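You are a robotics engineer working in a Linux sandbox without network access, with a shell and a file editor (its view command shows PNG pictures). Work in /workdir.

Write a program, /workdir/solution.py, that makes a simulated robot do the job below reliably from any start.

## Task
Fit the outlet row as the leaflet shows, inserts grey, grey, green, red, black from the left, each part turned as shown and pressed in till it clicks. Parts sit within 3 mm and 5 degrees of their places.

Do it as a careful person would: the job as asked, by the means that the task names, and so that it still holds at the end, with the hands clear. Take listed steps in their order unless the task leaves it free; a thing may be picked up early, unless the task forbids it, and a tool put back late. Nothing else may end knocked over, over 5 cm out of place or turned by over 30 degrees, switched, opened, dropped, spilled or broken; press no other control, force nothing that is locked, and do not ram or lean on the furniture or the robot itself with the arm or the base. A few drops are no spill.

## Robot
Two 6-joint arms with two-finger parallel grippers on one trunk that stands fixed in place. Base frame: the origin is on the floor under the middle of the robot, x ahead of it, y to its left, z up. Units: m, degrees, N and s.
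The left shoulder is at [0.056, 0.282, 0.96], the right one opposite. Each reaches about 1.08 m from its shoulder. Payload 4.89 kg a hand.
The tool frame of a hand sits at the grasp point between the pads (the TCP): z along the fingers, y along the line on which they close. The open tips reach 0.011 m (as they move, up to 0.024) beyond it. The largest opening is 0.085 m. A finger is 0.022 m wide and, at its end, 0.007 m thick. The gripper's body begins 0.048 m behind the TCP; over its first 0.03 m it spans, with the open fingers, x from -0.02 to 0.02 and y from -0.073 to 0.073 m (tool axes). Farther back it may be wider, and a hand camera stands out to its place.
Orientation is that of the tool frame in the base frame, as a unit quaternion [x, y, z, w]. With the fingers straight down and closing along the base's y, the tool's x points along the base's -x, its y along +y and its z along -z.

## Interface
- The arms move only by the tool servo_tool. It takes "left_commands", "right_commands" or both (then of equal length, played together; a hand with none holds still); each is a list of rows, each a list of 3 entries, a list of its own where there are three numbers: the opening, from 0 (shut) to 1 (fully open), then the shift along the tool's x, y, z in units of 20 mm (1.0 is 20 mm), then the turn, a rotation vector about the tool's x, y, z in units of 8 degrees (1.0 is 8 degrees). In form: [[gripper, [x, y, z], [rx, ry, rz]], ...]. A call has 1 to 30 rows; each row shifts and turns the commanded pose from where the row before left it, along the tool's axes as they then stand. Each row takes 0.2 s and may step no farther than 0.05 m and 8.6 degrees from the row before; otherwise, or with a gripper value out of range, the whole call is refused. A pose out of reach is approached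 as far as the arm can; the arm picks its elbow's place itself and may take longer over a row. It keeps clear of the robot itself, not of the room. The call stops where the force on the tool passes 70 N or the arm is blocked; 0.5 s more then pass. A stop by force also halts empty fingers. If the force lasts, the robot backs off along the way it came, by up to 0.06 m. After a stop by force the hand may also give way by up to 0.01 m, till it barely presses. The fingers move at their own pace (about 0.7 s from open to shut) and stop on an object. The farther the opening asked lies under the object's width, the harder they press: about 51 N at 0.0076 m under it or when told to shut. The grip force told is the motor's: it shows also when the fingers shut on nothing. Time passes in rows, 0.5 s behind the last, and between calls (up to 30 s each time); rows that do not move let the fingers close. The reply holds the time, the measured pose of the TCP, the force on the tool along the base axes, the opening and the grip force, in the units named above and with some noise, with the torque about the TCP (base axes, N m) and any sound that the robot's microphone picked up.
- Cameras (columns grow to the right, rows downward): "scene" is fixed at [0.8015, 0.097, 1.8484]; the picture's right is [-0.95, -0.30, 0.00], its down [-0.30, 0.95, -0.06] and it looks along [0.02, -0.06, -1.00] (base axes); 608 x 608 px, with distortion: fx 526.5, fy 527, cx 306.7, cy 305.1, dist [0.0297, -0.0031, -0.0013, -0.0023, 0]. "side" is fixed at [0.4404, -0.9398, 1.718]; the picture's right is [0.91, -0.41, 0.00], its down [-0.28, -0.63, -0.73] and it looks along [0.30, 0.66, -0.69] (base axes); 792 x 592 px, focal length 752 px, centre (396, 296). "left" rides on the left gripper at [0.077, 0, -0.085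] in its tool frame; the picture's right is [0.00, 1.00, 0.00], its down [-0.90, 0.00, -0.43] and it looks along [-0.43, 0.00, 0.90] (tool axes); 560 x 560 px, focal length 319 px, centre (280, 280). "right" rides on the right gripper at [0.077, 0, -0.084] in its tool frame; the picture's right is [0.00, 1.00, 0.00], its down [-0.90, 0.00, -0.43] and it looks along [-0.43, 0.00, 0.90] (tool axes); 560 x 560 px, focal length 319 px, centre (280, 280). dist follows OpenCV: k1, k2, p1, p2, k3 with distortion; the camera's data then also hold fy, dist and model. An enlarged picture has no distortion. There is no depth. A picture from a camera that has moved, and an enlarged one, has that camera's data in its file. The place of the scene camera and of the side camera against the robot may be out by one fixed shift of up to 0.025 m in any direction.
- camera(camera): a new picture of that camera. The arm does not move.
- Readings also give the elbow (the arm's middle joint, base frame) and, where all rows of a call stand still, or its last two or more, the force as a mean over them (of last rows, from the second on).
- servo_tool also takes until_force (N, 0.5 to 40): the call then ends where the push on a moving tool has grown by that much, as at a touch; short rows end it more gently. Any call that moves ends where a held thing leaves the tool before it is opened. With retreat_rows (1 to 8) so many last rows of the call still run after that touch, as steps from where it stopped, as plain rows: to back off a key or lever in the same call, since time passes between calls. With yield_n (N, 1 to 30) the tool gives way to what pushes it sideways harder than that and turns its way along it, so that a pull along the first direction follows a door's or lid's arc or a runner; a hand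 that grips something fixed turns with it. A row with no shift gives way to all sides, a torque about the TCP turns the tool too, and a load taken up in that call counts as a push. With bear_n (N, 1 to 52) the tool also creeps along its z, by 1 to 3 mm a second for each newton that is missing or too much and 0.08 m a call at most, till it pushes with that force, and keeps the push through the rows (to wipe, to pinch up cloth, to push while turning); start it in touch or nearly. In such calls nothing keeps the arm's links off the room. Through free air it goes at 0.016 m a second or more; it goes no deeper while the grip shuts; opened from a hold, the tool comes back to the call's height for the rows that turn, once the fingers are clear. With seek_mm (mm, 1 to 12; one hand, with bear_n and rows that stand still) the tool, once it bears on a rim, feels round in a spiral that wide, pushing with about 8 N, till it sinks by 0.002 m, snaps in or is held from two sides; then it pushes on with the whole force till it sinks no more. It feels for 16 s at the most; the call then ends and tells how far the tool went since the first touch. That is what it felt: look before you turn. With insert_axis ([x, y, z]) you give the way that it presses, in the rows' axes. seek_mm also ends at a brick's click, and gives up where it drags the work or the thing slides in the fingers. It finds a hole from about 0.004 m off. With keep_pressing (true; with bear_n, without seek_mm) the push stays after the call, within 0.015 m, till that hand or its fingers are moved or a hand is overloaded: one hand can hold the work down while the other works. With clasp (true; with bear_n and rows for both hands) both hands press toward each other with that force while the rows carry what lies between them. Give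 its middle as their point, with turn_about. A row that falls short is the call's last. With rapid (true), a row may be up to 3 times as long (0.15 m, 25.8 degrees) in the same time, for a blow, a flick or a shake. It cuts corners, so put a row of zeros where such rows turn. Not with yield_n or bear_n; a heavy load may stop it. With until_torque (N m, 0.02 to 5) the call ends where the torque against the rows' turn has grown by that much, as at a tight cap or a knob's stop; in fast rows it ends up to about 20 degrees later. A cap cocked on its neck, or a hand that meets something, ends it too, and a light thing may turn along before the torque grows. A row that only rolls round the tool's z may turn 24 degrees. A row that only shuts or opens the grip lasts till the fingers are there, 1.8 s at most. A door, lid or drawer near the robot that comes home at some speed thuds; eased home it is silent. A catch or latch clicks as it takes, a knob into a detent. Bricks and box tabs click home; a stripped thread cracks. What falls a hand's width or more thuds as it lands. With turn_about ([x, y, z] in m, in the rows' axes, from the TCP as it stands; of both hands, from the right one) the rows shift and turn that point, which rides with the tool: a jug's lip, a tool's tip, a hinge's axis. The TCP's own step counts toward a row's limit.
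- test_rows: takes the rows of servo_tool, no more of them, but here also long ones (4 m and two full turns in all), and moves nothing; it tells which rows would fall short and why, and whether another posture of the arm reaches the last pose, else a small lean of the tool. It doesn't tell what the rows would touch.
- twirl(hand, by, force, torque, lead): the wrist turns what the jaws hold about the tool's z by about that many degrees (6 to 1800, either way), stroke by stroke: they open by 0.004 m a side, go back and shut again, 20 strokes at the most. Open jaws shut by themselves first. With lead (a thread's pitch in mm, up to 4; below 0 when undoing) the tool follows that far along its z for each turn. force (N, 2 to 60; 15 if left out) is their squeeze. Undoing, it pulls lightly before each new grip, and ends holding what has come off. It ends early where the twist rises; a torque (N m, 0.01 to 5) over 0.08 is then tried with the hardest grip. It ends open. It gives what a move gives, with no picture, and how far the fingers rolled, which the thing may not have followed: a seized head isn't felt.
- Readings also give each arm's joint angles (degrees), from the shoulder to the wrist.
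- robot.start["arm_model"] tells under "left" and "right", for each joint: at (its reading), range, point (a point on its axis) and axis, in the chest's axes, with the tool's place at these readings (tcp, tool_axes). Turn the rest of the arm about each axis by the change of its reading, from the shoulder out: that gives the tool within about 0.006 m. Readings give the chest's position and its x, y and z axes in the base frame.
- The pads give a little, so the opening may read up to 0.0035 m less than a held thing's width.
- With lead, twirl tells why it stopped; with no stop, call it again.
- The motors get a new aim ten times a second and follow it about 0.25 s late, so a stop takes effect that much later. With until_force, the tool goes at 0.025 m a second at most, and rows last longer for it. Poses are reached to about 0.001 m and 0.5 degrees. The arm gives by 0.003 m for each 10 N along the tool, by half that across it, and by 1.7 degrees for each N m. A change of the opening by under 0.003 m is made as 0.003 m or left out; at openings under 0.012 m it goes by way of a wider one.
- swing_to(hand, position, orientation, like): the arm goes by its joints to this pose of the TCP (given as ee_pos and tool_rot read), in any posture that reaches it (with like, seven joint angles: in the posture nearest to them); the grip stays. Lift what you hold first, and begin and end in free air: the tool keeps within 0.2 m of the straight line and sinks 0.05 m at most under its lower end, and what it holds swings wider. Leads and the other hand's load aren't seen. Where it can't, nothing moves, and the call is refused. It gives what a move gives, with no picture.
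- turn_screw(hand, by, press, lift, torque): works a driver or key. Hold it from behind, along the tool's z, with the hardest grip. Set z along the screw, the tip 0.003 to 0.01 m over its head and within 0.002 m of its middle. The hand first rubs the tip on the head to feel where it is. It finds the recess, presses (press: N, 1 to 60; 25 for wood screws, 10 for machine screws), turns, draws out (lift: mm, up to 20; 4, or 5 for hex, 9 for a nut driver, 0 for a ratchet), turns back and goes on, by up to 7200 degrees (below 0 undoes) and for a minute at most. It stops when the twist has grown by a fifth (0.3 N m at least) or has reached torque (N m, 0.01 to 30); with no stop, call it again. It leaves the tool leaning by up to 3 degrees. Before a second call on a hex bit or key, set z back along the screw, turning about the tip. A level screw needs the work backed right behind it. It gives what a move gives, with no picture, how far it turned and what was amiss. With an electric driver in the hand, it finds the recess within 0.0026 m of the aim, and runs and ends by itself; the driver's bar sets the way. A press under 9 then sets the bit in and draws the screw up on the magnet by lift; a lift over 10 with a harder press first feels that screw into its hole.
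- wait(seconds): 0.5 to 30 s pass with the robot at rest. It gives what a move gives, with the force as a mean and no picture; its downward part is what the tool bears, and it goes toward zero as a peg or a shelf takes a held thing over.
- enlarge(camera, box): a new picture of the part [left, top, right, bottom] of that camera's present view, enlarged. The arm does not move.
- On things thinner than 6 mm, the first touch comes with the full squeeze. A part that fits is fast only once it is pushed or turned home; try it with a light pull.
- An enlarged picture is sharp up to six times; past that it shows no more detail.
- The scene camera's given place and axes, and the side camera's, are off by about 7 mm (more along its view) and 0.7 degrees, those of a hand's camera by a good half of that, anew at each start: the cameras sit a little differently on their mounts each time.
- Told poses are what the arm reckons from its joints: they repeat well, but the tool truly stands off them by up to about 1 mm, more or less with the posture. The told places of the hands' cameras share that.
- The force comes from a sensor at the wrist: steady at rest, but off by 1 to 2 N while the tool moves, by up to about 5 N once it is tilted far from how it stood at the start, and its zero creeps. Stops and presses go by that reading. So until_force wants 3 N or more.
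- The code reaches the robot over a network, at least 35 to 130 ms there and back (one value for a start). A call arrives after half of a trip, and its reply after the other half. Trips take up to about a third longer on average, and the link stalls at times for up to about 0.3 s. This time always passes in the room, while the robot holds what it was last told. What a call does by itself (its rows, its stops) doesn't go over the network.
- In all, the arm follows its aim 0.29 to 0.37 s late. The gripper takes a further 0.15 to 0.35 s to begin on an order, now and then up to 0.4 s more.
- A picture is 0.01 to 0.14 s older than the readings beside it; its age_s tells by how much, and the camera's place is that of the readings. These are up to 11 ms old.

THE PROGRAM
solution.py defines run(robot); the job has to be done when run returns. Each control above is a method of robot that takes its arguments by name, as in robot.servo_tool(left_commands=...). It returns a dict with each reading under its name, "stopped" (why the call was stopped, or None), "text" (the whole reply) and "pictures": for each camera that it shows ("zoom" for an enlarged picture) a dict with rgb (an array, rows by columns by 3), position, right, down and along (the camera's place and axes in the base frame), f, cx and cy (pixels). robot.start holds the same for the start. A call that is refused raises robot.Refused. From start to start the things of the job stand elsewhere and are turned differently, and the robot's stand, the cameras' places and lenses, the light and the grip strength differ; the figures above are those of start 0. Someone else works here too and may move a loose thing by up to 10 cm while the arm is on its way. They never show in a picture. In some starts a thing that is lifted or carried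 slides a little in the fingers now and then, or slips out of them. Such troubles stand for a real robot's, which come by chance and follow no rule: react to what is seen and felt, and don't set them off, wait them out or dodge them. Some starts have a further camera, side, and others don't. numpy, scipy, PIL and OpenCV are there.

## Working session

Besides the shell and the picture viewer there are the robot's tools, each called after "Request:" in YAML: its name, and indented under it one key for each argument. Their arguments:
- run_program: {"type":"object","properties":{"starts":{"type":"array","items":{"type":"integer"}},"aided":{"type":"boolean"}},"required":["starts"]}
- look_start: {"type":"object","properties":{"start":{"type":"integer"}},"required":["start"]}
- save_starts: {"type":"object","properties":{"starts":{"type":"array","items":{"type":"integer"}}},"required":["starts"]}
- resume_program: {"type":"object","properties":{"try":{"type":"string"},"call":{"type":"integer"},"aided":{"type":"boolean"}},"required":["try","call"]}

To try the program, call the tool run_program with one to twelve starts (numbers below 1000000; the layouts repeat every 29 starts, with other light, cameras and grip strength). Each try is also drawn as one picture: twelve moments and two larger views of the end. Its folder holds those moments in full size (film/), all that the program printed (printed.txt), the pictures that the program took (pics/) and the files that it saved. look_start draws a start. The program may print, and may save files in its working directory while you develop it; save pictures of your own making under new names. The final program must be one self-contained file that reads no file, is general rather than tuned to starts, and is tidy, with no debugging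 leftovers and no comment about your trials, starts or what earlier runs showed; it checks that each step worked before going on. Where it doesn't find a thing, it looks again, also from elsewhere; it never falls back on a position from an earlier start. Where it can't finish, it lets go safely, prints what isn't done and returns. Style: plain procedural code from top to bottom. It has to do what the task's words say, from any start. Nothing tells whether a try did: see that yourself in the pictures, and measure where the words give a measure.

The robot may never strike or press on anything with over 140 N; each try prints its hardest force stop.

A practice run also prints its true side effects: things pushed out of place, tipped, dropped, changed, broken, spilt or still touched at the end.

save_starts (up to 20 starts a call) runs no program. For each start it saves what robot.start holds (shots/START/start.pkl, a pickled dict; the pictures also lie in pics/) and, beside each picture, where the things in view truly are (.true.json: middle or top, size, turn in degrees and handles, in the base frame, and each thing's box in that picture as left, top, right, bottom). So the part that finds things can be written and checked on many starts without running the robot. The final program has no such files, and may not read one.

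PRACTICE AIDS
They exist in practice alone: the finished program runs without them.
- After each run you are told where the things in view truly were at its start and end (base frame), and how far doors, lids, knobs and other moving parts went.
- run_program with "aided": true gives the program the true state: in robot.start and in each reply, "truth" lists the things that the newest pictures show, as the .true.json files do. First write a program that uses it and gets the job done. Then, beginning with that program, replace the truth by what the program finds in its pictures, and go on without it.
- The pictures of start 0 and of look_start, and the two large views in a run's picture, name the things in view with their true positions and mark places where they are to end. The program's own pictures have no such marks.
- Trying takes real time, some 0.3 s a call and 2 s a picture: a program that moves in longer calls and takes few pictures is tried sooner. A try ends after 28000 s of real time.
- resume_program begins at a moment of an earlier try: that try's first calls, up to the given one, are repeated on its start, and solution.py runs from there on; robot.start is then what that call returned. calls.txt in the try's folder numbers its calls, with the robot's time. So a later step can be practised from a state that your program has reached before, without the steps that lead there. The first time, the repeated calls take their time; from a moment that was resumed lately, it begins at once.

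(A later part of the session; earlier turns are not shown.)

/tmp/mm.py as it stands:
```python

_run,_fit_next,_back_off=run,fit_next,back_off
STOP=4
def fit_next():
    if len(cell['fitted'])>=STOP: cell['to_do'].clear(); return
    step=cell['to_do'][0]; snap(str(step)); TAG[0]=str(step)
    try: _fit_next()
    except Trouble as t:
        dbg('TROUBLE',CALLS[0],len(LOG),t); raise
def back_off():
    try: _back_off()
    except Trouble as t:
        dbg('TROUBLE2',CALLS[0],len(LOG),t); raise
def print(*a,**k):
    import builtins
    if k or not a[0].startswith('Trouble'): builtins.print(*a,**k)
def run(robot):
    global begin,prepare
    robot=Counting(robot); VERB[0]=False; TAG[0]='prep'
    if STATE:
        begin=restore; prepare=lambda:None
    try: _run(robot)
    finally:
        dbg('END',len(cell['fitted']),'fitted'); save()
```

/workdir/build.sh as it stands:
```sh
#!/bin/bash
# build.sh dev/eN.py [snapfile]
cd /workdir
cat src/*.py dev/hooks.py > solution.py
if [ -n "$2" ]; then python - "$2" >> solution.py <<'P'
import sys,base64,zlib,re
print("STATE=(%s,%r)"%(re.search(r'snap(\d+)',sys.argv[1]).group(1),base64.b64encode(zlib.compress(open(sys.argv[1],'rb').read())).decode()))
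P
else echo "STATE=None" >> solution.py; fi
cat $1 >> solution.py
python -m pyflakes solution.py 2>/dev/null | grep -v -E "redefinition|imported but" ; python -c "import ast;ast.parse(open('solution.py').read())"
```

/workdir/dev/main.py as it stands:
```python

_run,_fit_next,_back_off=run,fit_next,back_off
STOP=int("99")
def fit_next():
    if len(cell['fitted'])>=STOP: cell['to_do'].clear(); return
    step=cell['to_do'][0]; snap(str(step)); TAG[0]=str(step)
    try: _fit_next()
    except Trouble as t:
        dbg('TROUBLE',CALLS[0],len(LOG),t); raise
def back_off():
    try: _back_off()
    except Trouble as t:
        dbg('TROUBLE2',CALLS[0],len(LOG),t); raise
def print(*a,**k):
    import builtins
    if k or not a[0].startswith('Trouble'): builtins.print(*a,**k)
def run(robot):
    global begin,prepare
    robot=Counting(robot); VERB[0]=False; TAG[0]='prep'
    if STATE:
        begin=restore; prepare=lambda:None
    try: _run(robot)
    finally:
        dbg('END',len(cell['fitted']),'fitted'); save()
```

```bash
cd /workdir; cat src/d_find.py
```

```text
# ---------------------------------------------------------------- finding the panel

def lens_on(point, distance, yaw, lean):
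    """The tool pose from which the hand's camera looks at the point."""
    return shift(*point) @ turn(z=yaw) @ turn(y=-lean) @ DOWN @ shift(*-(LENS + LENS_AXIS * distance))


def solve_mount(sightings, floor=None):
    """How the camera sits on its hand, and where the level panel is, from several looks at it."""
    probes = block((-120, 120), (-55, 55), (PANEL_TOP,))
    first = sightings[0][1]

    def unpack(x):
        x_y = first[:2, 3] + x[6:8]
        height = first[2, 3] + x[8] if floor is None else floor
        return twist(x[:3], x[3:6]), shift(*x_y, height) @ turn(z=heading(first) + x[9])

    def misfit(x):
        mount, panel = unpack(x)
        gaps = [placed(view["told"] @ mount @ inv(view["pose"]) @ seen, probes) - placed(panel, probes)
                for view, seen in sightings]
        return np.r_[np.ravel(gaps), x[:3] * 0.1, x[3:6]]

    return unpack(least_squares(misfit, np.zeros(10), loss="soft_l1", f_scale=0.5).x)


def spot_panel(hand):
    """A first idea of the panel's pose, from high above the bench."""
    for x, y in ((740, 90), (700, 30), (780, 140)):
        go(hand, shift(x, SIDE[hand] * y, 1000) @ DOWN)
        view = look(hand)
        guesses = [propose(view, OUTLINE["panel"], shift(x + 80, 0, floor), 330, np.arange(-110, -69, 2), 1, 3)[0]
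                   for floor in range(700, 781, 20)]
        panel = fit(view, OUTLINE["panel"], max(guesses, key=lambda guess: guess[0])[1], LEVEL, 8)
        if support(view, OUTLINE["panel"], panel) > 0.45:
            return panel
    raise Trouble("the panel was not found")


def measure_panel(hand):
    """Calibrate the hand's camera on the panel, and feel how high the panel's end is."""
    panel, side = spot_panel(hand), -SIDE[hand]
    sightings = []
    for yaw, lean in ((70, 10), (0, 25), (-70, 10), (0, 0), (35, 15), (-35, 15)):
        pose = lens_on(placed(panel, (side * 100, 0, PANEL_TOP)), 250, yaw, lean)
        if len(sightings) == 4 or not reachable(hand, pose):
            continue
        go(hand, pose)
        view = look_closely(hand, placed(panel, block((side * -20, side * 205), (-55, 55), (PANEL_TOP,))))
        seen = propose(view, OUTLINE["panel"], shift(*panel[:3, 3]), 240, [heading(panel)], 1)[0][1]
        seen = fit(view, OUTLINE["panel"], fit(view, OUTLINE["panel"], seen, LEVEL, 6), FREE, 1.5)
        if support(view, OUTLINE["panel"], seen) > 0.45 and apart(seen, panel) < 20:
            sightings.append((view, seen))
    if len(sightings) < 3:
        raise Trouble("the panel could not be measured")
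    panel = solve_mount(sightings)[1]
    above = shift(*placed(panel, (side * 190, 0, PANEL_TOP + tip(0) + 10))) @ DOWN
    go(hand, shift(z=30) @ above, above, jaws=0)
    if not sink(hand, 20, step=1):
        raise Trouble("the panel is not where it was seen")
    floor = tool(hand)[2, 3] - tip(0) - PANEL_TOP
    rise(hand, 50, jaws=FULL_OPENING)
    cell["mount"][hand], cell["panel"][hand] = solve_mount(sightings, floor)


LEAFLET = shift(y=195) @ turn(x=59)


def measure_leaflet(hand):
    """See how far the leaflet that stands behind the work reaches out on this hand's side."""
    go(hand, shift(780, SIDE[hand] * 205, 1000) @ DOWN)
    view, face, widths = look(hand), cell["panel"][hand] @ LEAFLET, np.arange(105, 306, 5)
    strips = [block(-SIDE[hand] * (width + np.arange(-4, 5, 2)), range(10, 130, 5), (0,)) for width in widths]
    whiteness = np.array([colour_at(view, placed(face, strip))[2] for strip in strips])
    fall = np.nan_to_num(whiteness[:-2] / whiteness[2:])
    cell["leaflet"][hand] = widths[fall.argmax() + 2] if fall.max() > 1.25 else widths[-1]
    note("leaflet", hand, cell["leaflet"][hand], round(fall.max(), 2), round(np.sort(fall)[-4], 2))


# ---------------------------------------------------------------- finding the parts

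TOP = {"box": np.vstack([rectangle(63, 63, 44, 0), rectangle(40, 40, 44, 0)]),
       "insert": rectangle(24, 36, 36.6, 0), "jack": both(rectangle, 8, 0.5, 16.2, 0, y=6.5),
       "frame": both(rectangle, 340, 1, 12.4, 0, y=34.5), "cover": rectangle(47, 47, 13.3, 0)}
HUES = {"box": ["orange"], "insert": ["red", "green", "dark"], "jack": ["blue"], "frame": ["dark"], "cover": ["white"]}
YAWS = {"box": np.arange(0, 90, 5), "insert": np.arange(0, 90, 5), "jack": np.arange(0, 180, 10),
        "frame": np.arange(-120, -59, 2), "cover": np.arange(0, 90, 5)}


def colour_at(view, points):
    seen = points[in_sight(view, points)]
    return np.median(sample(view["image"], project(view, seen)[0])[0], axis=0) + 8 if len(seen) else np.full(3, np.nan)


def hues(colours):
    """Names for colours that are given as shares of the bench's."""
    red, green, blue = np.moveaxis(np.log(colours), -1, 0)
    return np.select([(red - green > 0.4) & (blue - green > -0.05), red - blue > 0.3, (blue - red > 0.65) & (blue - green > 0.35),
                      green - red > 0.45, (blue - red > 0.1) & (green > 0.1), blue - red > 0.1],
                     ["red", "orange", "blue", "green", "white", "dark"], "bench")


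def gap_to(part, points):
    """How far the points are from the block that holds the part; below 0 inside it."""
    size = np.array(SIZE[part["kind"]])
    beyond = np.abs(placed(inv(part["pose"]), points) - (0, 0, size[2] / 2)) - size / 2
    return norm(np.maximum(beyond, 0), axis=-1) + np.minimum(beyond.max(-1), 0)


def overlap(a, b):
    return any(gap_to(one, placed(other["pose"], OUTLINE[other["kind"]][:, :3] * (0.8, 0.8, 0.3))).min() < 0
               for one, other in ((a, b), (b, a)))


def as_in_leaflet(pose, hand):
    """Of the two headings at which a part looks the same, the one that needs less turning, clockwise by choice."""
    relative = heading(inv(cell["panel"][hand]) @ pose)
    return pose if -40.5 <= relative < 139.5 else pose @ turn(z=180)


def inspect(hand, kind, guess, colours=None):
    """Look closely at what may be a part: gives its colour and exact pose, or None."""
    view = look_closely(hand, corners_of({"kind": kind, "pose": guess}))
    view = shaded(view) if on_bench({"kind": kind, "pose": guess}) else view
    outline, choices = OUTLINE[kind], []
    if kind == "cover" and not on_bench({"kind": kind, "pose": guess}):
        # Its sides show only down to the frame, and in the shade they may be as dark as that.
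        rim = cell["panel"][hand][2, 3] + SEAT["frame"] + SIZE["frame"][2]
        walls = np.clip(placed(guess, outline[:, :3])[:, 2] - rim, 0, outline[:, 6])
        outline = np.vstack([np.c_[outline[:, :6], walls], np.c_[outline[:, :6], 0 * walls]])
    for quarter in (0,) if kind in ("box", "frame") else (0, 90):
        starts = [guess @ shift(x, y) @ turn(z=quarter) for x, y in itertools.product((0, 5, -5), repeat=2)]
        rough = best_fit(view, outline, starts, LYING, 4)
        for colour in colours or MARKS[kind]:
            marks = MARKS[kind][colour]
            pose = fit(view, np.vstack([outline, marks]) if colour else outline, rough, LYING, 1)
            scores = [support(view, edges, pose, 1.5) for edges in (outline, marks)]
            if kind == "cover":
                scores.append(1 - support(view, moved(HOLLOW, z=SIZE[kind][2]), pose, 1.5))
            choices.append((scores, {"kind": kind, "colour": colour, "pose": as_in_leaflet(pose, hand)}))
    scores, part = max(choices, key=lambda choice: sum(choice[0]))
    note("inspect", hand, kind, part["colour"], fmt(part["pose"]), np.round(scores, 2), np.round(sorted(sum(c[0]) for c in choices)[::-1][1:2], 2))
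    return part if min(scores) > 0.45 else None


def plate(panel):
    """The corners of the blocks that make up the panel's top."""
    return [placed(panel @ shift(x, y), block((-width / 2, width / 2), (-depth / 2, depth / 2), (39, PANEL_TOP)))
            for x, y, width, depth in ([(0, 0, 410, 110)] if cell["fitted"] else STRIPS)]


def shaded(view):
    """The view with what the panel hides of the bench marked."""
    view = {**view, "hidden": view["hidden"].copy()}
    for corners in plate(cell["panel"][view["hand"]]):
        hide(view, corners)
    return view


def forget(part):
    cell["loose"] = [other for other in cell["loose"] if other is not part]


def remember(part):
    cell["loose"] = [other for other in cell["loose"] if not overlap(part, other)] + [part]


def still_there(view, part):
    edges = OUTLINE[part["kind"]]
    return 1 if tipped(part) else support(view, edges, fit(view, edges, part["pose"], LYING, 2.5), 1.3)


def scan(hand):
    """Add the parts that the hand's camera sees from where it is to the map of loose parts."""
    view, panel = look(hand), cell["panel"][hand]
    bench = cell["bench"][hand] = colour_at(view, placed(panel, block(range(-450, 451, 10), range(-160, 171, 10), (0,))))
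    view = shaded(view)
    for kind in SIZE:
        if kind not in [step[0] for step in cell["to_do"]]:
            continue
        floor = shift(*view["pose"][:2, 3] + view["pose"][:2, 2] * 200, panel[2, 3])
        for score, pose in propose(view, OUTLINE[kind], floor, 280, YAWS[kind], 1 if kind == "frame" else 10):
            if score < 0.25 or placed(inv(panel), pose[:3, 3])[1] > 260:
                continue
            pose = fit(view, OUTLINE[kind], pose, LYING, 10 if kind == "cover" else 3)
            hue = str(hues(colour_at(view, placed(pose, TOP[kind][:, :3])) / bench))
            score = support(view, OUTLINE[kind], pose, 1.3)
            if hue not in HUES[kind] or score < (0.7 if kind == "frame" else 0.4):
                continue
            if any(still_there(view, part) > score - 0.1 for part in cell["loose"] if overlap(part, {"kind": kind, "pose": pose})):
                continue
            colours = {"red": ["red"], "green": ["green"], "dark": ["grey", "black"]}[hue] if kind == "insert" else None
            part = inspect(hand, kind, pose, colours)
            if part:
                remember(part)


def survey(hand, spots):
    for x, y, z in spots:
        go(hand, shift(x, SIDE[hand] * y, z) @ DOWN, jaws=FULL_OPENING)
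        scan(hand)


SURVEY = [(760, 60, 1000), (760, 300, 980), (880, 330, 980)]
SECOND_SURVEY = [(840, 110, 930), (700, 170, 940), (720, 420, 960), (850, 470, 960), (870, 230, 930)]


def missing():
    """The kinds and colours of which fewer parts are known than are still to be fitted."""
    known = Counter((part["kind"], part["colour"]) for part in cell["loose"])
    return Counter(step[:2] for step in cell["to_do"]) - known


def hand_at_work():
    return max(SIDE, key=lambda hand: apart(tool(hand), park_pose(hand)))


def search(wanted, near):
    """Look for the wanted kinds of part from ever more places, the nearest to the given pose first."""
    spots = [(hand, spot) for spots in (SURVEY, SECOND_SURVEY)
             for hand in sorted(SIDE, key=lambda hand: -SIDE[hand] * near[1, 3])
             for spot in sorted(spots, key=lambda spot: apart(shift(spot[0] - 50, SIDE[hand] * spot[1]), near))]
    for hand, spot in spots:
        if not any(missing()[name] for name in wanted):
            return
        call_up(hand)
        rise(hand, spot[2] - tool(hand)[2, 3])
        survey(hand, [spot])


def mislay(part):
    """Note that it is no longer known just how a part lies."""
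    forget(part)
    cell["lost"] = part


def lost(part, why):
    mislay(part)
    return Trouble(why)


def slipped():
    load, cell["load"] = cell["load"], None
    part = {**load["part"], "pose": tool(load["hand"]) @ load["held"]}
    return lost(part, f"the {part['kind']} slipped out of the fingers")


def look_round(hand, middle, span, count):
    """Pictures of what lies within the span round a point, from as many sides as asked if the arm can."""
    views = []
    for yaw, lean in [(130, 5), (-130, 5)] * (count > 3) + [(-60, 10), (60, 10), (0, 0), (0, 20), (40, 25), (-40, 25)]:
        station = lens_on(middle, 250, yaw, lean)
        if len(views) < count and reachable(hand, station) and clearance(hand, station, FULL_OPENING, None) > 25:
            call_up(hand)
            rise(hand, station[2, 3] - tool(hand)[2, 3])
            go(hand, station, jaws=FULL_OPENING)
            views.append(look_closely(hand, middle + block((-span, span), (-span, span), (0,))))
    return views


def blobs(views, bench, kind, middle, span):
    """Points round the middle at which every view shows a patch of this kind of part's colour, the likeliest first."""
    known, radius = cell["loose"] + cell["fitted"], min(SIZE[kind][:2]) / 2
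    steps, panel = np.arange(-span, span + 1, 4), cell["panel"]["left"]
    points = block(middle[0] + steps, middle[1] + steps, panel[2, 3] + np.arange(8, 100, 8))
    nearness = np.exp(-(norm(points[:, :2] - middle[:2], axis=1) / 35) ** 2)
    score = np.where(placed(inv(panel), points)[:, 1] > -195, 1 + 6 * nearness, 0)
    for view in views:
        explained = shaded({**view, "hidden": np.zeros_like(view["hidden"])})
        for part in known:
            hide(explained, corners_of(part))
        hide(explained, placed(panel @ LEAFLET, block((-cell["leaflet"]["left"], cell["leaflet"]["right"]), (0, 150), (0,))))
        size = radius * view["f"] / norm(middle - view["pose"][:3, 3])
        colours = (view["image"] + 8) / bench
        tinted = np.isin(hues(colours), HUES[kind] + ["white"] * (kind == "insert")).astype(np.uint8)
        for contour in cv2.findContours(tinted, cv2.RETR_LIST, cv2.CHAIN_APPROX_SIMPLE)[0]:
            if cv2.contourArea(contour) < 3 * size ** 2:
                cv2.fillPoly(tinted, [contour], 1)
        weight = np.minimum(norm(np.log(colours), axis=2) / 0.7, 1) * np.where(explained["hidden"], 0.4, 1)
        tinted = np.where(view["hidden"], 0.2, tinted * weight).astype(np.float32)
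        patches = np.maximum(cv2.GaussianBlur(tinted, (0, 0), 0.6 * size) - 0.8 * cv2.GaussianBlur(tinted, (0, 0), 1.8 * size), 0.02)
        score *= sample(patches, project(view, points)[0].reshape(len(steps), -1, 2), 0.1).ravel()
    for part in known:
        score[gap_to(part, points) < -3 - 10 * (part["kind"] != "frame")] = 0
    for _ in range(10):
        point = points[score.argmax()]
        if score.max() > 0.06 ** len(views):
            yield point
        score[norm((points - point) * (1, 1, 0.7), axis=1) < max(radius, 12)] = 0


def attitudes(kind):
    """Rotations that cover the ways in which a part may lie."""
    if kind == "frame":
        angles = block(np.arange(-110, -69, 2.5), (-3, 0, 3), np.arange(-80, 81, 10))
        return Rotation.from_euler("ZYX", angles, degrees=True).as_matrix()
    angles = [(way, tilt, spin) for tilt in range(0, 181, 15) for spin in range(0, 180 if kind == "jack" else 90, 15)
              for way in np.linspace(0, 360, int(23 * np.sin(np.radians(tilt))) + 1, endpoint=False)]
    return Rotation.from_euler("ZYZ", angles, degrees=True).as_matrix()


def lookalikes(kind, pose):
    """Poses that are easily taken for this one."""
    if kind == "frame":
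        return [pose @ shift(x) for x in SLOT_X]
    centre = shift(z=SIZE[kind][2] / 2)
    flips = Rotation.create_group("O").as_rotvec(degrees=True) if kind == "jack" else [(0, 0, 0), (180, 0, 0)]
    return [pose @ centre @ turn(*flip) @ inv(centre) for flip in flips]


def guess_poses(views, kind, point):
    """Rough poses of a part whose middle is near the point, from trying every attitude against the views' edges."""
    turns, grid = attitudes(kind), 0.5 if kind == "jack" else 1.25
    centre, keep = np.array([0, 0, SIZE[kind][2] / 2]), slice(None, None, 1 + len(WIRE[kind]) // 140)
    spots = point + np.einsum("rij,nj->rni", turns, WIRE[kind][keep, :3] - centre)
    ahead = spots + np.einsum("rij,nj->rni", turns, tangents(WIRE[kind][keep]))
    moves = point + 2.4 * grid * block(range(-6, 7), range(-6, 7), range(-7, 8))
    radius = int(0.7 * norm(SIZE[kind]) / grid) + 24
    cells = np.mgrid[-radius:radius + 1, -radius:radius + 1][::-1].transpose(1, 2, 0)
    nudges = block(range(-20, 21, 2), range(-20, 21, 2), (0,))[:, :2].astype(int) @ (1, 2 * radius + 1)
    total = 0
    for view in views:
        origin, depth = project(view, point)
        scale = grid * view["f"] / depth
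        field, hidden = edge_field(view, origin + cells * scale, 0.4 * scale)
        layers = [cv2.dilate(field @ (np.cos(angle), np.sin(angle)), np.ones((3, 3))) for angle in np.arange(12) * np.pi / 6]
        layers = np.array([(cv2.GaussianBlur(layer ** 3, (0, 0), 1.2) - 0.25) * ~hidden for layer in layers], np.float32)
        pixels = project(view, spots)[0]
        along = project(view, ahead)[0] - pixels
        layer = np.round(np.arctan2(along[..., 0], -along[..., 1]) * 12 / np.pi).astype(int) % 12
        column, row = np.moveaxis(np.clip(np.round((pixels - origin) / scale).astype(int), 20 - radius, radius - 20) + radius, -1, 0)
        index = np.ravel_multi_index((layer, row, column), layers.shape)
        shown = facing(kind, (view["pose"][:3, 3] - point) @ turns + centre)[:, keep]
        shown &= norm(along, axis=2) * grid > 0.4 * scale
        scores = np.array([layers.ravel()[np.unique(one[seen])[:, None] + nudges].sum(0) for one, seen in zip(index, shown)])
        across, down = np.clip(np.round((project(view, moves)[0] - origin) / scale / 2).astype(int) + 10, 0, 20).T
        total = total + scores[:, across * 21 + down]
    poses = []
    for best in np.argsort(-total.max(1))[:16]:
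        poses.append(shift(*moves[total[best].argmax()]))
        poses[-1][:3, :3] = turns[best]
    return [pose @ shift(*-centre) for pose in poses]


def wire_in(view, kind, pose):
    """The edge samples of a part that the view should show, thinned out where they fall on one another."""
    edges = WIRE[kind][facing(kind, placed(inv(pose), view["pose"][:3, 3]))]
    pixels, depth = project(view, placed(pose, edges[:, :3]))
    return edges[np.unique(np.round(pixels * depth.mean() / view["f"] / 2.5), axis=0, return_index=True)[1]]


def settle(views, kind, pose):
    """Fit a part's edges all round to the views. Gives by how many the edges borne out lead, their share, and the pose."""
    for reach in (SIZE[kind][1] / 14, 1.0):
        pairs = [(view, wire_in(view, kind, pose)) for view in views]
        pose = fit(*pairs[0], pose, (10,) * 6, reach, *pairs[1:])
    hits = count = 0
    for view, edges in pairs:
        gaps, seen, found = trace(view, edges, pose, 2 * grain(view, pose))[2:]
        hits, count = hits + (found & (np.abs(gaps) < 1.3 * grain(view, pose))).sum(), count + seen.sum()
    return hits - 0.45 * count, hits / max(count, 0.6 * sum(len(edges) for _, edges in pairs)), pose


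def has_room(kind, pose):
    """Whether a part can be at the pose without being in the bench, the panel, the leaflet or one of its like."""
    panel, middle = cell["panel"]["left"], middle_of(kind, pose)
    core = middle + 0.8 * (placed(pose, WIRE[kind][:, :3]) - middle)
    x, y, z = placed(inv(panel), core).T
    in_plate = [(abs(x - a) < width / 2 - 2) & (abs(y - b) < depth / 2 - 2) & (abs(z - 45) < 5) for a, b, width, depth in STRIPS]
    x, _, z = placed(inv(panel @ LEAFLET), middle)
    in_leaflet = z < 5 and 10 - cell["leaflet"]["left"] < x < cell["leaflet"]["right"] - 10
    others = [part for part in cell["loose"] + cell["fitted"] if part["kind"] == kind]
    return (lowest(kind, pose) > panel[2, 3] - 4 and not np.any(in_plate) and not in_leaflet
            and all(norm(middle - middle_of(kind, part["pose"])) > 0.7 * min(SIZE[kind]) for part in others))


def is_borne(kind, pose):
    """Whether a part at the pose has its middle over what it touches of the bench, the panel and the other parts."""
    panel, points = cell["panel"]["left"], placed(pose, WIRE[kind][:, :3])
    gaps = [gap_to(part, points) for part in cell["loose"] + cell["fitted"] + [{"kind": "panel", "pose": panel}]]
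    touching = points[np.min(gaps + [points[:, 2] - panel[2, 3]], axis=0) < 5, :2].astype(np.float32)
    return len(touching) > 0 and cv2.pointPolygonTest(cv2.convexHull(touching), middle_of(kind, pose)[:2].tolist(), True) > -12


def place_in_space(hand, kind, middle, span, count):
    """The pose of a part not yet known that lies within the span round the middle, any way up, or None."""
    open_views = look_round(hand, middle, max(span, SIZE[kind][0] / 2 + 15), count)
    low_views, best = [shaded(view) for view in open_views], (0, 0, None)
    for point in blobs(open_views, cell["bench"][hand], kind, middle, span) if span else [middle]:
        views = low_views if point[2] < cell["panel"][hand][2, 3] + 30 else open_views
        if best[1] < 0.7 and len(views) > 1:
            fits = [settle(views, kind, guess) for guess in guess_poses(views, kind, point)]
            fits += [settle(views, kind, guess) for guess in lookalikes(kind, max(fits, key=lambda one: one[0])[2])]
            fits = [one for one in fits if has_room(kind, one[2]) and is_borne(kind, one[2])]
            best = max([best] + fits, key=lambda one: one[0])
            note("blob", vec(point), [(round(one[0]), round(float(one[1]), 2), round(slant(one[2]))) for one in sorted(fits, key=lambda one: -one[0])[:5]])
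    note("placed", kind, best[2] is not None and (vec(middle_of(kind, best[2])), round(slant(best[2])), round(lowest(kind, best[2]), 1)))
    return best[2] if best[1] > 0.62 or (best[1] > 0.55 and (span or slant(best[2]) < 35)) else None


def track_down(part):
    """Find a lost part again. It may have been moved on the bench, or have fallen and lie any way up."""
    kind, name, panel = part["kind"], (part["kind"], part["colour"]), cell["panel"]["left"]
    middle = np.r_[middle_of(kind, part["pose"])[:2], panel[2, 3] + 30]
    elsewhere = placed(panel, block(range(-450, 451, 150), (-120, 0, 120), (30,)))
    for spot in [middle] + sorted(elsewhere, key=lambda spot: norm(spot - middle)):
        if not missing()[name]:
            break
        hand = hand_at_work() if abs(spot[1]) < 100 else hand_for(shift(*spot))
        pose = place_in_space(hand, kind, spot, 120, 3)
        if pose is not None:
            pose = place_in_space(hand, kind, middle_of(kind, pose), 0, 5)
        if pose is not None:
            sunk = panel[2, 3] - lowest(kind, pose)
            pose = shift(z=sunk if sunk > -1.5 else 0) @ pose
            found = {**part, "pose": pose}
            found = found if tipped(found) else inspect(hand, kind, pose, [part["colour"]])
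            cell["loose"] += [found] if found else []
        scan(hand)
    search([name], shift(*middle))
    if missing()[name]:
        raise Gone(f"the {kind} was not found again")
    cell["lost"] = None
```

```bash
cd /workdir; cat src/e_handle.py
```

```text
# ---------------------------------------------------------------- choosing a grip

# Ways to hold a part: the fingertips' height above its underside, the width between the pads, the
# most that the hand may lean, and the quarter turns at which the fingers may stand round it.
ALL_ROUND = (0, 90, 180, 270)
HOLDS = {"box": [(33.0, 69.3, 45, ALL_ROUND)],
         "insert": [(18.0, 69.0, 45, ALL_ROUND), (31.5, 44.5, 0, ALL_ROUND)],
         "jack": [(9.7, 17.0, 30, (0, 180))],
         "frame": [(7.4, 14.8, 30, (90, 270))],
         "cover": [(6.8, 55.0, 30, ALL_ROUND), (10.9, 55.0, 0, ALL_ROUND)]}


def grips_for(kind):
    """Each grip has the tool's pose in the part's frame, the width held and the opening that clears it,
    the part's pose on the spot where it is set down, and whether it may tumble when let go there."""
    for rank, (height, width, most_lean, quarters) in enumerate(HOLDS[kind]):
        leans = [0] + [sign * lean for lean in range(10, most_lean + 1, 5) for sign in (1, -1)]
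        for lean, quarter, x in itertools.product(leans, quarters, (35.5, -35.5) if kind == "frame" else (0,)):
            pose = shift(x, 0, height) @ turn(z=quarter) @ turn(y=-lean) @ DOWN @ shift(z=-tip(width))
            yield {"pose": pose, "height": height, "width": width, "open": width + (5 if kind == "jack" else 8),
                   "lean": abs(lean), "cost": abs(lean) + 40 * rank, "rest": np.eye(4), "tumbles": False}


# Where the pads may take a part that has tipped over: the height above its underside, and its widths there.
WAISTS = {"box": [(43.0, 69.3, 69.3), (12.0, 63.0, 63.0)], "insert": [(26.7, 69.0, 69.0)],
          "jack": [(8.1, 17.0, 15.0)], "cover": [(6.6, 55.0, 55.0)]}
# The slants at which it may then be let go, and what each costs: from up to 30 degrees it falls upright.
SLANTS = {0: 0, 15: 6, 30: 20, 90: 200, 95: 210, 180: 400}


def rolling_grips(part):
    """Grips in which the hand can roll a part about the line on which the fingers close."""
    kind, pose = part["kind"], part["pose"]
    body, reach = corners_of({**part, "pose": np.eye(4)}), 0.3 * SIZE[kind][0]
    for (height, *widths), quarter, angle in itertools.product(WAISTS[kind], ALL_ROUND, range(-180, 180, 5)):
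        width, attitude = widths[quarter % 180 // 90], turn(z=quarter) @ turn(y=-angle) @ DOWN
        lean = slant(pose @ attitude @ DOWN)
        if lean > 51 or wrist_turn(pose @ attitude) > 140 or (width < SIZE[kind][0] - 3 and abs(angle) < 80):
            continue
        for slope, sign in itertools.product(SLANTS, (1, -1)):
            end_lean = abs((angle - sign * slope + 180) % 360 - 180)
            rest = turn(y=sign * slope) @ turn(z=-quarter) @ shift(z=-SIZE[kind][2] / 2)
            rest = shift(z=-lowest(kind, rest)) @ rest
            for aside, depth in itertools.product((0, reach, -reach), (9, 6, 3, 0, -2, -4) if end_lean <= 50 else ()):
                grip = turn(z=quarter) @ shift(aside, 0, height) @ turn(y=-angle) @ DOWN @ shift(z=depth - tip(width))
                tips = block((-11, 11), (-width / 2, width / 2), (tip(width),))
                if (placed(inv(grip), body)[:, 2].min() > -44 and placed(rest @ grip, tips)[:, 2].min() > 1.4
                        and placed(pose @ grip, tips)[:, 2].min() > cell["panel"]["left"][2, 3] + 1.4):
                    yield {"pose": grip, "height": 0, "width": width, "open": SIZE[kind][1] + 8, "rest": rest, "tumbles": True,
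                           "cost": SLANTS[slope] + max(lean, end_lean) + 0.2 * (lean + end_lean) - 1.5 * depth + 0.5 * abs(aside)}


def clearance(hand, pose, jaws, part):
    """The least gap between the hand, coming straight down to the pose, and anything but the part."""
    points = placed(pose, hand_points(jaws))
    panel = cell["panel"][hand]
    blocks = [(other["pose"], SIZE[other["kind"]]) if not tipped(other) else
              (shift(*middle_of(other["kind"], other["pose"])), np.multiply(SIZE[other["kind"]][1], (1.3, 1.3, 0.6)))
              for other in cell["loose"] + cell["fitted"] if other is not part]
    blocks += [(panel @ shift(x, y), (width, depth, PANEL_TOP)) for x, y, width, depth in STRIPS]
    left, right = (cell["leaflet"][side] for side in SIDE)
    leaflet = panel @ LEAFLET @ shift((right - left) / 2, 150, -10)
    gaps = [points[points[:, 2].argmin(), 2] - panel[2, 3] - 8 if placed(inv(pose), points[points[:, 2].argmin()])[2] < -40 else 100]
    for origin, (width, depth, height) in blocks + [(leaflet, (left + right, 300, 10))]:
        local = placed(inv(origin), points)
        beyond = np.c_[np.abs(local[:, :2]) - (width / 2, depth / 2), local[:, 2] - height]
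        gaps.append((norm(np.maximum(beyond, 0), axis=1) + np.minimum(beyond.max(1), 0)).min())
    return min(gaps)


def carry_height(hand):
    """The lowest height at which a part safely clears everything."""
    tops = [corners_of(part)[:, 2].max() for part in cell["loose"] + cell["fitted"]]
    return max(tops + [cell["panel"][hand][2, 3] + PANEL_TOP]) + 20


def lifted(hand, pose, grip):
    """The tool pose that holds the part above the given pose of it, high enough to clear everything."""
    sag = 55 if grip["tumbles"] else 0
    return shift(z=max(carry_height(hand) + sag - pose[2, 3], 30)) @ pose @ grip["pose"]


def wrist_turn(pose):
    return abs(heading(pose @ DOWN))


def bumps_at(pose):
    """How often fingers that stood like this have met something."""
    return sum(apart(pose, bump) < 15 and abs(pose[:3, 1] @ bump[:3, 1]) > 0.9 for bump in cell["bumps"])


def plan(part, goal, most_lean, least_gap=1.5):
    """The best hand and grip for taking the part to the goal, which is given in the panel's frame."""
    options = []
    for hand, grip, quarter in itertools.product(SIDE, grips_for(part["kind"]), ALL_ROUND if part["kind"] == "box" else (0,)):
        start, end = part["pose"] @ turn(z=quarter), cell["panel"][hand] @ goal
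        turns = [wrist_turn(pose @ grip["pose"]) for pose in (start, end)]
        bumps = bumps_at(start @ grip["pose"])
        if grip["lean"] <= most_lean and max(turns) < 140 and bumps < 2:
            far_side = -SIDE[hand] * (start[1, 3] + end[1, 3])
            options.append((grip["cost"] + 0.06 * sum(turns) + 0.01 * far_side + 100 * bumps, hand, grip, start, end))
    for _, hand, grip, start, end in sorted(options, key=lambda option: option[0]):
        if (reachable(hand, lifted(hand, start, grip), start @ grip["pose"])
                and reachable(hand, lifted(hand, end, grip), end @ grip["pose"], bend=23)
                and clearance(hand, start @ grip["pose"], grip["open"], part) > least_gap):
            return hand, grip, start
    return None


# ---------------------------------------------------------------- picking up and setting down

def call_up(hand):
    """Clear the bench of the other hand."""
    other = OTHER[hand]
    if apart(tool(other), park_pose(other)) > 20:
        travel(other, park_pose(other))


def travel(hand, goal, jaws=None):
    """Go to the goal by way of a height at which the fingers clear everything."""
    floor = carry_height(hand) + 35
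    start, end = (shift(z=max(0, floor - pose[2, 3])) @ pose for pose in (tool(hand), goal))
    go(hand, *[drawn_in(hand, pose) for pose in [start] + line(start, end, 38)], goal, jaws=jaws)


def pick(hand, part, grip, pose):
    """Take the part and lift it."""
    kind, closing = part["kind"], (pose @ grip["pose"])[:3, 1]
    up = (0, 0, 1) - closing * closing[2]
    up /= norm(up)
    call_up(hand)
    headroom = max(68 - grip["height"], 45) if on_bench(part) or grip["tumbles"] else 35
    travel(hand, shift(*up * headroom) @ pose @ grip["pose"], jaws=max(grip["open"], 45))
    if not grip["tumbles"]:
        seen = inspect(hand, kind, pose, [part["colour"]])
        if not seen:
            raise lost(part, f"the {kind} is not where it was")
        part["pose"] = seen["pose"]
        pose = min((seen["pose"] @ turn(z=quarter) for quarter in ALL_ROUND), key=lambda turned: norm(offset(turned, pose)[1]))
    goal = pose @ grip["pose"]
    cell["jaws"][hand] = grip["open"]
    line_up(hand, shift(*up * (headroom - 12)) @ goal)
    sink(hand, (tool(hand) - goal)[:3, 3] @ up, 6, 3, up)
    if (tool(hand) - goal)[:3, 3] @ up > 3:
        cell["bumps"].append(goal)
        raise lost(part, f"the fingers met something on the way to the {kind}")
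    set_jaws(hand, grip["width"] - (7 if kind == "jack" else 3.5))
    note("gripped", round(opening(hand), 1), cell["reply"][hand + "_gripper_force"], vec(tool(hand)[:3, 3] - goal[:3, 3]))
    if not (holding(hand) and -4 < opening(hand) - grip["width"] < 2.5):
        raise lost(part, f"the fingers did not close on the {kind}")
    forget(part)
    cell["latched"] = False
    held = inv(grip["pose"])
    held[[0, 2], 3] = (inv(tool(hand)) @ pose)[[0, 2], 3]
    cell["load"] = {"hand": hand, "part": part, "grip": grip, "held": held}
    go(hand, shift(z=lifted(hand, pose, grip)[2, 3] - goal[2, 3]) @ tool(hand), step=25)


def see_held():
    """Measure how the part sits in the fingers, in which it may have slid."""
    hand, part, grip, held = (cell["load"][key] for key in ("hand", "part", "grip", "held"))
    if not holding(hand):
        raise slipped()
    guess, edges = tool(hand) @ held, edges_of(part)
    view = look_closely(hand, corners_of({**part, "pose": guess}))
    tipping = (5, 0.01) if abs(held[1, 0]) > 0.7 else (0.01, 5)
    firm = fit(view, edges, guess, LYING, 2.5)
    pads = tool(hand) @ shift(z=tip(grip["width"]) - 5)
    starts = [shift(z=-drop) @ pads @ turn(y=angle) @ inv(pads) @ guess for angle in (0, 10, -10) for drop in (0, 3, 6, 9)]
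    slid = best_fit(view, edges, starts, (10, 10, 10, *tipping, 10), 2.5)
    pose = slid if support(view, edges, slid) > support(view, edges, firm) + 0.15 else firm
    note("held", vec(np.r_[offset(guess, firm)][[0, 1, 5]], 2), round(support(view, edges, firm), 2), "SLID" if pose is slid else "free", vec(np.r_[offset(guess, slid)]), round(support(view, edges, slid), 2))
    if support(view, edges, pose, 1.5) < 0.45:
        raise Trouble(f"the {part['kind']} sits badly in the fingers")
    cell["load"]["held"] = inv(tool(hand)) @ pose


def let_go(height):
    """Open the fingers where the part now rests, and rise."""
    load, cell["load"] = cell["load"], None
    hand, part = load["hand"], load["part"]
    pose = tool(hand) @ load["held"]
    if load["grip"]["tumbles"]:
        mislay({**part, "pose": pose})
    else:
        part["pose"] = as_in_leaflet(shift(*pose[:3, 3]) @ turn(z=heading(pose)), hand)
        cell["loose"].append(part)
    set_jaws(hand, load["grip"]["open"] if load["grip"]["tumbles"] else load["grip"]["width"] + 5)
    rise(hand, height)


def on_bench(part):
    return lowest(part["kind"], part["pose"]) < cell["panel"]["left"][2, 3] + 5


def foot_of(part):
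    """Points all over the part's plan, just above the bench."""
    points = np.vstack([placed(part["pose"], WIRE[part["kind"]][::2, :3]), corners_of(part)])
    points[:, 2] = cell["panel"]["left"][2, 3] + 5
    return points


def room_round(part, pose):
    """The least gap between the part, standing on the bench at the pose, and the other parts or the leaflet."""
    there, (left, right) = {**part, "pose": pose}, (cell["leaflet"][side] for side in SIDE)
    x, y, _ = placed(inv(cell["panel"]["left"]), foot_of(there)).T
    to_leaflet = np.max([-left - x, x - right, LEAFLET[1, 3] - y], axis=0).min()
    return min([min(gap_to(other, foot_of(there)).min(), gap_to(there, foot_of(other)).min())
                for other in cell["loose"] if other is not part and on_bench(other)] + [to_leaflet, 100])


def gap_to_panel(part):
    return gap_to({"kind": "panel", "pose": cell["panel"]["left"]}, foot_of(part)).min()


def free_spots(part, near, room=20):
    """Places on the bench, in the panel's frame, with room to grip the part again; the handiest first."""
    panel, spots = cell["panel"]["left"], []
    for x, y in itertools.product(range(-390, 391, 15), range(-150, 151, 10)):
        there = {**part, "pose": panel @ shift(x, y)}
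        if abs(y) + SIZE[part["kind"]][1] / 2 < 170 and gap_to_panel(there) > room + 2:
            spots.append((apart(there["pose"], near), shift(x, y)))
    spots.sort(key=lambda spot: spot[0])
    return (spot for _, spot in spots if room_round(part, panel @ spot) > room)


def set_down(spot):
    hand, part, grip, held = (cell["load"][key] for key in ("hand", "part", "grip", "held"))
    pose = cell["panel"][hand] @ spot
    go(hand, lifted(hand, pose, grip), shift(z=30) @ pose @ inv(held))
    sink(hand, 40, 5, 3)
    note("set down", vec((tool(hand) @ held)[:3, 3] - pose[:3, 3]))
    let_go(60)
    part["pose"][2, 3] = pose[2, 3]


def way_down(hand, part, grip, spots):
    """The first of the spots, with a turn, at which the part can be set down in this grip, or None."""
    for quarter, spot in itertools.product((0, 90, -90, 180) if grip["tumbles"] else (0, 90)[:1 + (part["kind"] != "frame")], spots):
        spot = spot @ turn(z=quarter) @ grip["rest"]
        pose = cell["panel"][hand] @ spot
        if (wrist_turn(pose @ grip["pose"]) < 140 and reachable(hand, lifted(hand, pose, grip), pose @ grip["pose"])
                and clearance(hand, pose @ grip["pose"], grip["open"], part) > 5):
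            return spot
    return None


def roomy_spots(part):
    """Some free spots at which a part has room to be rolled, the roomiest first."""
    near = shift(780, np.clip(part["pose"][1, 3], -330, 330))
    return [spot for room in (50, 35, 22) for spot in itertools.islice(free_spots(part, near, room), 0, 40, 8)]


def set_aside():
    """Put what is held on a free spot nearby."""
    hand, part, grip = (cell["load"][key] for key in ("hand", "part", "grip"))
    spot = way_down(hand, part, grip, (roomy_spots(part) if grip["tumbles"] else []) + list(free_spots(part, tool(hand))))
    if spot is None:
        raise Trouble(f"there is no room to set the {part['kind']} down")
    set_down(spot)


def as_if_upright(part):
    """The pose of an upright jack in the place of a tipped one. It is nearly a cube, so both can be slid and gripped alike."""
    under = np.r_[middle_of("jack", part["pose"])[:2], lowest("jack", part["pose"])]
    return shift(*under - part["pose"][:3, 3]) @ level(part["pose"])


def roll(part, pose):
    """Take a part that has tipped over and set it down on a roomy spot, upright or nearer to it. Tells whether it could."""
    spots, grips = roomy_spots(part), rolling_grips({**part, "pose": pose})
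    hands = sorted(SIDE, key=lambda hand: -SIDE[hand] * pose[1, 3])[:1 if abs(pose[1, 3]) > 200 else 2]
    for grip in sorted(grips, key=lambda grip: grip["cost"] + 100 * bumps_at(pose @ grip["pose"])):
        start = pose @ grip["pose"]
        for hand in hands:
            if clearance(hand, start, grip["open"], part) > 2 and reachable(hand, start, lifted(hand, pose, grip)):
                spot = way_down(hand, part, grip, spots)
                if spot is not None:
                    note("roll", hand, round(slant(pose)), "->", round(slant(spot)), fmt(start @ DOWN), "->", fmt(cell["panel"][hand] @ spot @ grip["pose"] @ DOWN))
                    pick(hand, part, grip, pose)
                    set_down(spot)
                    return True
    return False


def relay(part, goal):
    """Move the part to a spot from which one hand can take it to the goal. Tells whether that could be done."""
    panel = cell["panel"]["left"]
    spots = list(itertools.islice(free_spots(part, panel @ shift(goal[0, 3], -120)), 0, 60, 6))
    for spot in spots + [spot @ turn(z=90) for spot in spots if part["kind"] != "frame"]:
        way = plan(part, spot, 45)
        pose, part["pose"] = part["pose"], panel @ spot
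        onward = way and plan(part, goal, MOST_LEAN[part["kind"]])
        part["pose"] = pose
        if onward:
            note("relay", way[0], way[1]["lean"], vec(spot[:3, 3]))
            pick(way[0], part, *way[1:])
            set_down(spot)
            return True
    return False


# ---------------------------------------------------------------- touching and sliding

def pressing_point(part):
    """The opening with which to press on a part, and the fingertips' pose on it; if it slants, at its highest."""
    kind, pose = part["kind"], part["pose"]
    if slant(pose) > 4:
        points = placed(pose, WIRE[kind][:, :3])
        return 0, shift(*points[points[:, 2] > points[:, 2].max() - 3].mean(0) - pose[:3, 3]) @ level(pose)
    if kind == "insert":
        jaws, x, z = {"grey": (0, 0, 30.3), "red": (18, 0, 41.8)}.get(part["colour"], (0, 0, 36.5))
    elif kind == "box":
        jaws, x, z = (56, 0, 44) if on_bench(part) else (0, 0, 4.1)
    else:
        jaws, x, z = {"jack": (0, 0, 16.2), "frame": (0, 35.5, 12.4), "cover": (41, 0, 13.3)}[kind]
    # The frame is pressed on its two middle bars by turns.
    return jaws, pose @ shift(x * (-1) ** part.get("presses", 0), 0, z)


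def touch(first_hand, part, towards=(0, 0, 0)):
    """Rest the fingertips on the part, if need be leaning or off its middle in the given direction.
    Gives the hand that does so and how much higher than thought the part lies."""
    jaws, point = pressing_point(part)
    stances = [stance for pose in (point, shift(*point[:3, 3]) @ turn(z=heading(cell["panel"][first_hand])))
               for stance in sorted((pose @ turn(z=quarter) for quarter in ALL_ROUND), key=lambda pose: abs(heading(pose)))[:3]]
    headroom = max(corners_of(part)[:, 2].max(), cell["panel"][first_hand][2, 3] + PANEL_TOP, point[2, 3]) + 10 - point[2, 3]
    ways = sorted(itertools.product((0, 10, 20, 30, 40), (0, 2, 4, 6, 8, 11, 15)), key=lambda way: 0.8 * way[0] + way[1])
    for (lean, aside), stance, hand in itertools.product(ways, stances, (first_hand, OTHER[first_hand])):
        dip = 11 * np.sin(np.radians(lean))
        pose = shift(*np.multiply(towards, aside)) @ stance @ shift(z=dip) @ turn(y=-lean) @ DOWN @ shift(z=-tip(jaws))
        if reachable(hand, pose, shift(z=headroom + 30) @ pose) and clearance(hand, pose, jaws, part) > 1.5:
            break
    else:
        raise Trouble(f"the fingers cannot get at the {part['kind']}")
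    note("touch", hand, lean, aside, round(heading(stance)))
    call_up(hand)
    if apart(tool(hand), pose) > 50:
        travel(hand, shift(z=headroom + 10) @ pose, jaws=jaws)
    else:
        go(hand, shift(z=max(headroom + 10, tool(hand)[2, 3] - pose[2, 3])) @ pose, jaws=jaws)
    line_up(hand, shift(z=headroom) @ pose, twisted=0.5)
    if not sink(hand, headroom + dip + (14 if tipped(part) else 8), 4, 2):
        raise lost(part, f"the {part['kind']} is not under the fingers")
    return hand, tool(hand)[2, 3] - pose[2, 3]


def lift_off(hand):
    rise(hand, carry_height(hand) + 25 - tool(hand)[2, 3])


def drag(hand, part, move):
    """Slide and turn the part by the move, given in the base frame, with the fingertips resting on it."""
    way = placed(move, part["pose"][:3, 3]) - part["pose"][:3, 3]
    hand, excess = touch(hand, part, way / max(norm(way), 1))
    note("drag", hand, round(excess, 1), vec(way), round(heading(move), 2))
    if excess > 4:
        raise lost(part, f"the fingers met something above the {part['kind']}")
    end = move @ tool(hand)
    servo(hand, line(tool(hand), end, 2.5) + [end] * 2, bear_n=6, insert_axis=(-tool(hand)[2, :3]).tolist())
    note("dragged", vec(np.r_[offset(end, tool(hand))]))
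    part["pose"] = move @ part["pose"]
    lift_off(hand)
    return hand


def hand_for(pose):
    return "left" if pose[1, 3] > 0 else "right"


def slide_clear(part):
    """Slide a part that cannot be gripped and lifted where it lies to where it has more room."""
    panel, start, hand = cell["panel"]["left"], part["pose"], hand_for(part["pose"])
    room, depth, outmost = room_round(part, start), gap_to_panel(part), np.abs(placed(inv(panel), foot_of(part))[:, 1]).max()
    covered = depth < -1.5 and slant(start) < 4
    most_lean = 0 if reachable(hand, shift(*start[:3, 3] + (0, 0, 120)) @ DOWN) else 30
    for distance, angle in itertools.product((20, 35, 50, 65, 90), (0, 180) if covered else range(0, 360, 45)):
        way = panel[:3, :3] @ turn(z=angle)[:3, 0] * distance
        path = [{**part, "pose": shift(*way * share) @ start} for share in (0.25, 0.5, 0.75, 1)]
        end = path[-1]
        if (gap_to_panel(end) < 8 or np.abs(placed(inv(panel), foot_of(end))[:, 1]).max() > max(175, outmost - 10)
                or any(room_round(part, there["pose"]) < min(room, 4) - 0.5 or gap_to_panel(there) < min(depth, 4) - 0.5 for there in path)):
            continue
        if slant(start) > 4:
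            better = min(room_round(part, end["pose"]), gap_to_panel(end)) > min(room, depth, 30) + 12 or outmost > 200
        else:
            better = any(reachable(hand, lifted(hand, end["pose"], grip)) and clearance(hand, end["pose"] @ grip["pose"], grip["open"], part) > 6
                         for grip in grips_for(part["kind"]) if grip["cost"] <= most_lean)
        if better:
            drag(hand, part, shift(*way))
            return
    raise Trouble(f"the {part['kind']} cannot be got at")


def in_tunnel(part):
    x, y, _ = placed(inv(cell["panel"]["left"]), part["pose"][:3, 3])
    return part["kind"] == "jack" and on_bench(part) and abs(x) < 185 and abs(y) < 40


def fish_out(part):
    """Take a jack that lies under the panel out through the nearest opening."""
    hand, fallen = hand_for(part["pose"]), tipped(part)
    if fallen:
        part["pose"] = as_if_upright(part)
    for _ in range(4):
        panel = cell["panel"][hand]
        lies = inv(panel) @ part["pose"]
        middle = panel @ shift(min(SLOT_X, key=lambda x: abs(x - lies[0, 3]))) @ turn(z=90 * round(heading(lies) / 90))
        if apart(middle, part["pose"]) < 1.5 and norm(offset(middle, part["pose"])[1]) < 6:
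            break
        hand = drag(hand, part, middle @ inv(part["pose"]))
        seen = not fallen and inspect(hand, "jack", middle)
        if not seen:
            return mislay(part)
        part["pose"] = seen["pose"]
    for spot in itertools.islice(free_spots(part, part["pose"]), 20):
        way = plan(part, spot, 0, least_gap=-6)
        if way:
            pick(way[0], part, {**way[1], "tumbles": fallen}, way[2])
            return set_aside()
    raise Trouble("the jack under the panel cannot be reached")
```

```bash
cd /workdir; cp -r src /tmp/src_044; sed 's/STOP=int("99")/STOP=12/' dev/main.py > /tmp/mm.py; ./build.sh /tmp/mm.py runs/043_start158/snap363.pkl; grep -n SNAP runs/043_start158/dbg.txt; sed -n '/SNAP 355/,$p' runs/043_start158/dbg.txt | head -70
```

```text
21:SNAP 64 ('box', None, 0.0)
29:SNAP 90 ('box', None, -71.0)
37:SNAP 113 ('box', None, 71.0)
45:SNAP 133 ('box', None, -142.0)
49:SNAP 137 ('box', None, -142.0)
62:SNAP 176 ('box', None, 142.0)
70:SNAP 198 ('insert', 'grey', -142.0)
84:SNAP 233 ('insert', 'grey', -71.0)
98:SNAP 263 ('insert', 'green', 0.0)
108:SNAP 287 ('insert', 'red', 71.0)
118:SNAP 313 ('insert', 'black', 142.0)
136:SNAP 355 ('jack', None, 131.5)
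142:SNAP 363 ('jack', None, 131.5)
SNAP 355 ('jack', None, 131.5)
  direct right 0 [721.4 -148.0 773.9] yaw 81.3
  inspect right jack None [720.0 -148.8 739.8] yaw -98.9 [1. 1.] [0.75]
  gripped 16.7 37.2 [0.7 -0.0 -0.3]
   362 597s r [819.3 -131.8 858.5] e [-0.5 -0.0 8.7] [-0.2 -0.0 -0.0] F [0.5 -1.5 0.1] w 10.1 0 stopped in row 4 (right hand): the held thing left the tool; the commanded pose is now the measured one
TROUBLE 362 86 the jack slipped out of the fingers
SNAP 363 ('jack', None, 131.5)
  blob [751.3 -136.2 747.8] [(41, 0.87, 91), (39, 0.86, 91), (36, 0.8, 90), (34, 0.8, 91), (32, 0.75, 82)]
  placed jack ('[750.2 -137.0 746.8]', 91, np.float64(739.1))
  blob [750.2 -137.0 746.8] [(39, 0.67, 89), (33, 0.64, 90), (31, 0.63, 89), (14, 0.53, 92), (11, 0.52, 89)]
  placed jack ('[750.0 -136.8 746.6]', 89, np.float64(739.0))
  drag right 1.3 [-14.2 14.1 0.0] 0.0
  dragged [-0.1 0.3 14.5 0.1 -0.1 -0.0]
  blob [751.8 -138.7 747.8] [(49, 0.95, 92), (47, 0.93, 92), (47, 0.91, 91), (46, 0.92, 92), (45, 0.9, 91)]
  placed jack ('[750.9 -140.6 746.4]', 92, np.float64(738.6))
  blob [750.9 -140.6 746.4] [(35, 0.66, 90), (32, 0.64, 90), (32, 0.64, 90), (32, 0.64, 90), (31, 0.64, 90)]
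  placed jack ('[751.1 -140.6 746.4]', 90, np.float64(738.8))
  drag left 1.4 [-14.2 14.1 0.0] 0.0
  dragged [0.5 0.9 11.7 0.0 -0.0 0.0]
  blob [749.0 -142.5 747.8] [(45, 0.91, 92), (45, 0.92, 92), (43, 0.9, 92), (43, 0.9, 91), (32, 0.75, 80)]
  placed jack ('[750.7 -141.9 746.6]', 92, np.float64(738.9))
  blob [750.7 -141.9 746.6] [(36, 0.67, 90), (33, 0.64, 90), (32, 0.64, 90), (32, 0.64, 90), (30, 0.63, 90)]
  placed jack ('[751.1 -141.6 746.3]', 90, np.float64(738.7))
  drag left 1.4 [-14.2 14.1 0.0] 0.0
  dragged [0.1 0.3 12.2 0.2 0.4 -0.0]
  blob [752.9 -143.5 747.8] [(43, 0.89, 92), (42, 0.89, 92), (42, 0.89, 91), (42, 0.89, 91), (41, 0.86, 91)]
  placed jack ('[752.6 -145.0 746.3]', 92, np.float64(738.4))
  blob [752.6 -145.0 746.3] [(30, 0.63, 90), (22, 0.58, 89), (21, 0.58, 89), (20, 0.57, 89), (9, 0.51, 89)]
  placed jack ('[752.6 -145.1 746.5]', 90, np.float64(739.0))
  drag left 1.4 [-14.2 14.1 0.0] 0.0
  dragged [-0.8 0.2 14.6 0.0 0.0 0.0]
  blob [754.4 -147.0 747.8] [(38, 0.85, 91), (37, 0.83, 92), (36, 0.82, 91), (35, 0.81, 91), (35, 0.77, 79)]
  placed jack ('[753.9 -148.8 746.0]', 91, np.float64(738.3))
  blob [753.9 -148.8 746.0] [(28, 0.61, 90), (26, 0.6, 90), (25, 0.6, 90), (24, 0.59, 89), (5, 0.48, 90)]
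  placed jack ('[753.8 -149.0 746.5]', 90, np.float64(739.0))
  blob [753.3 -150.1 747.8] [(44, 0.92, 93), (44, 0.9, 92), (43, 0.91, 92), (42, 0.9, 92), (41, 0.88, 93)]
  placed jack ('[753.8 -148.5 746.2]', 93, np.float64(738.2))
  blob [753.8 -148.5 746.2] [(28, 0.62, 89), (22, 0.58, 89), (22, 0.58, 89), (22, 0.58, 89), (5, 0.48, 89)]
  placed jack ('[753.9 -148.9 746.4]', 89, np.float64(738.8))
  blob [753.3 -149.7 747.8] [(32, 0.78, 90), (29, 0.73, 91), (29, 0.73, 91), (28, 0.73, 91), (27, 0.7, 83)]
  placed jack ('[753.8 -148.8 746.8]', 90, np.float64(739.1))
  blob [753.8 -148.8 746.8] [(28, 0.61, 90), (24, 0.6, 90), (24, 0.59, 90), (23, 0.59, 90), (22, 0.58, 90)]
  placed jack ('[753.8 -148.8 746.2]', 90, np.float64(738.7))
  inspect right jack None [753.7 -149.9 739.3] yaw -55.3 [0.42 0.  ] [0.29]
  blob [732.8 -120.1 779.8] []
  blob [816.8 -88.1 835.8] []
  blob [820.8 83.9 835.8] []
  blob [816.8 -100.1 835.8] []
  blob [820.8 95.9 835.8] []
  blob [816.8 -112.1 835.8] []
  blob [820.8 107.9 835.8] []
  blob [820.8 119.9 835.8] []
  blob [728.8 -92.1 795.8] []
  blob [804.8 107.9 827.8] [(10, 0.34, 23), (10, 0.37, 115), (9, 0.32, 23), (9, 0.32, 25), (8, 0.33, 155)]
  placed jack ('[804.7 112.8 819.7]', 23, np.float64(808.8))
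  inspect right jack None [753.5 -148.8 739.3] yaw -55.5 [0.5 0. ] [0.36]
  blob [936.8 -87.7 835.8] []
  blob [936.8 88.3 835.8] []
  blob [936.8 -99.7 835.8] []
  blob [936.8 100.3 835.8] []
  blob [936.8 -111.7 835.8] []
  blob [936.8 112.3 835.8] []
  blob [708.8 -119.7 835.8] []
  blob [708.8 120.3 835.8] []
  blob [700.8 -119.7 795.8] []
  blob [700.8 -119.7 819.8] []
  placed jack False
  inspect right jack None [754.5 -149.0 739.3] yaw -55.2 [0.5 0. ] [0.29]
  blob [701.8 -204.1 747.8] []
  blob [693.8 -212.1 755.8] []
```

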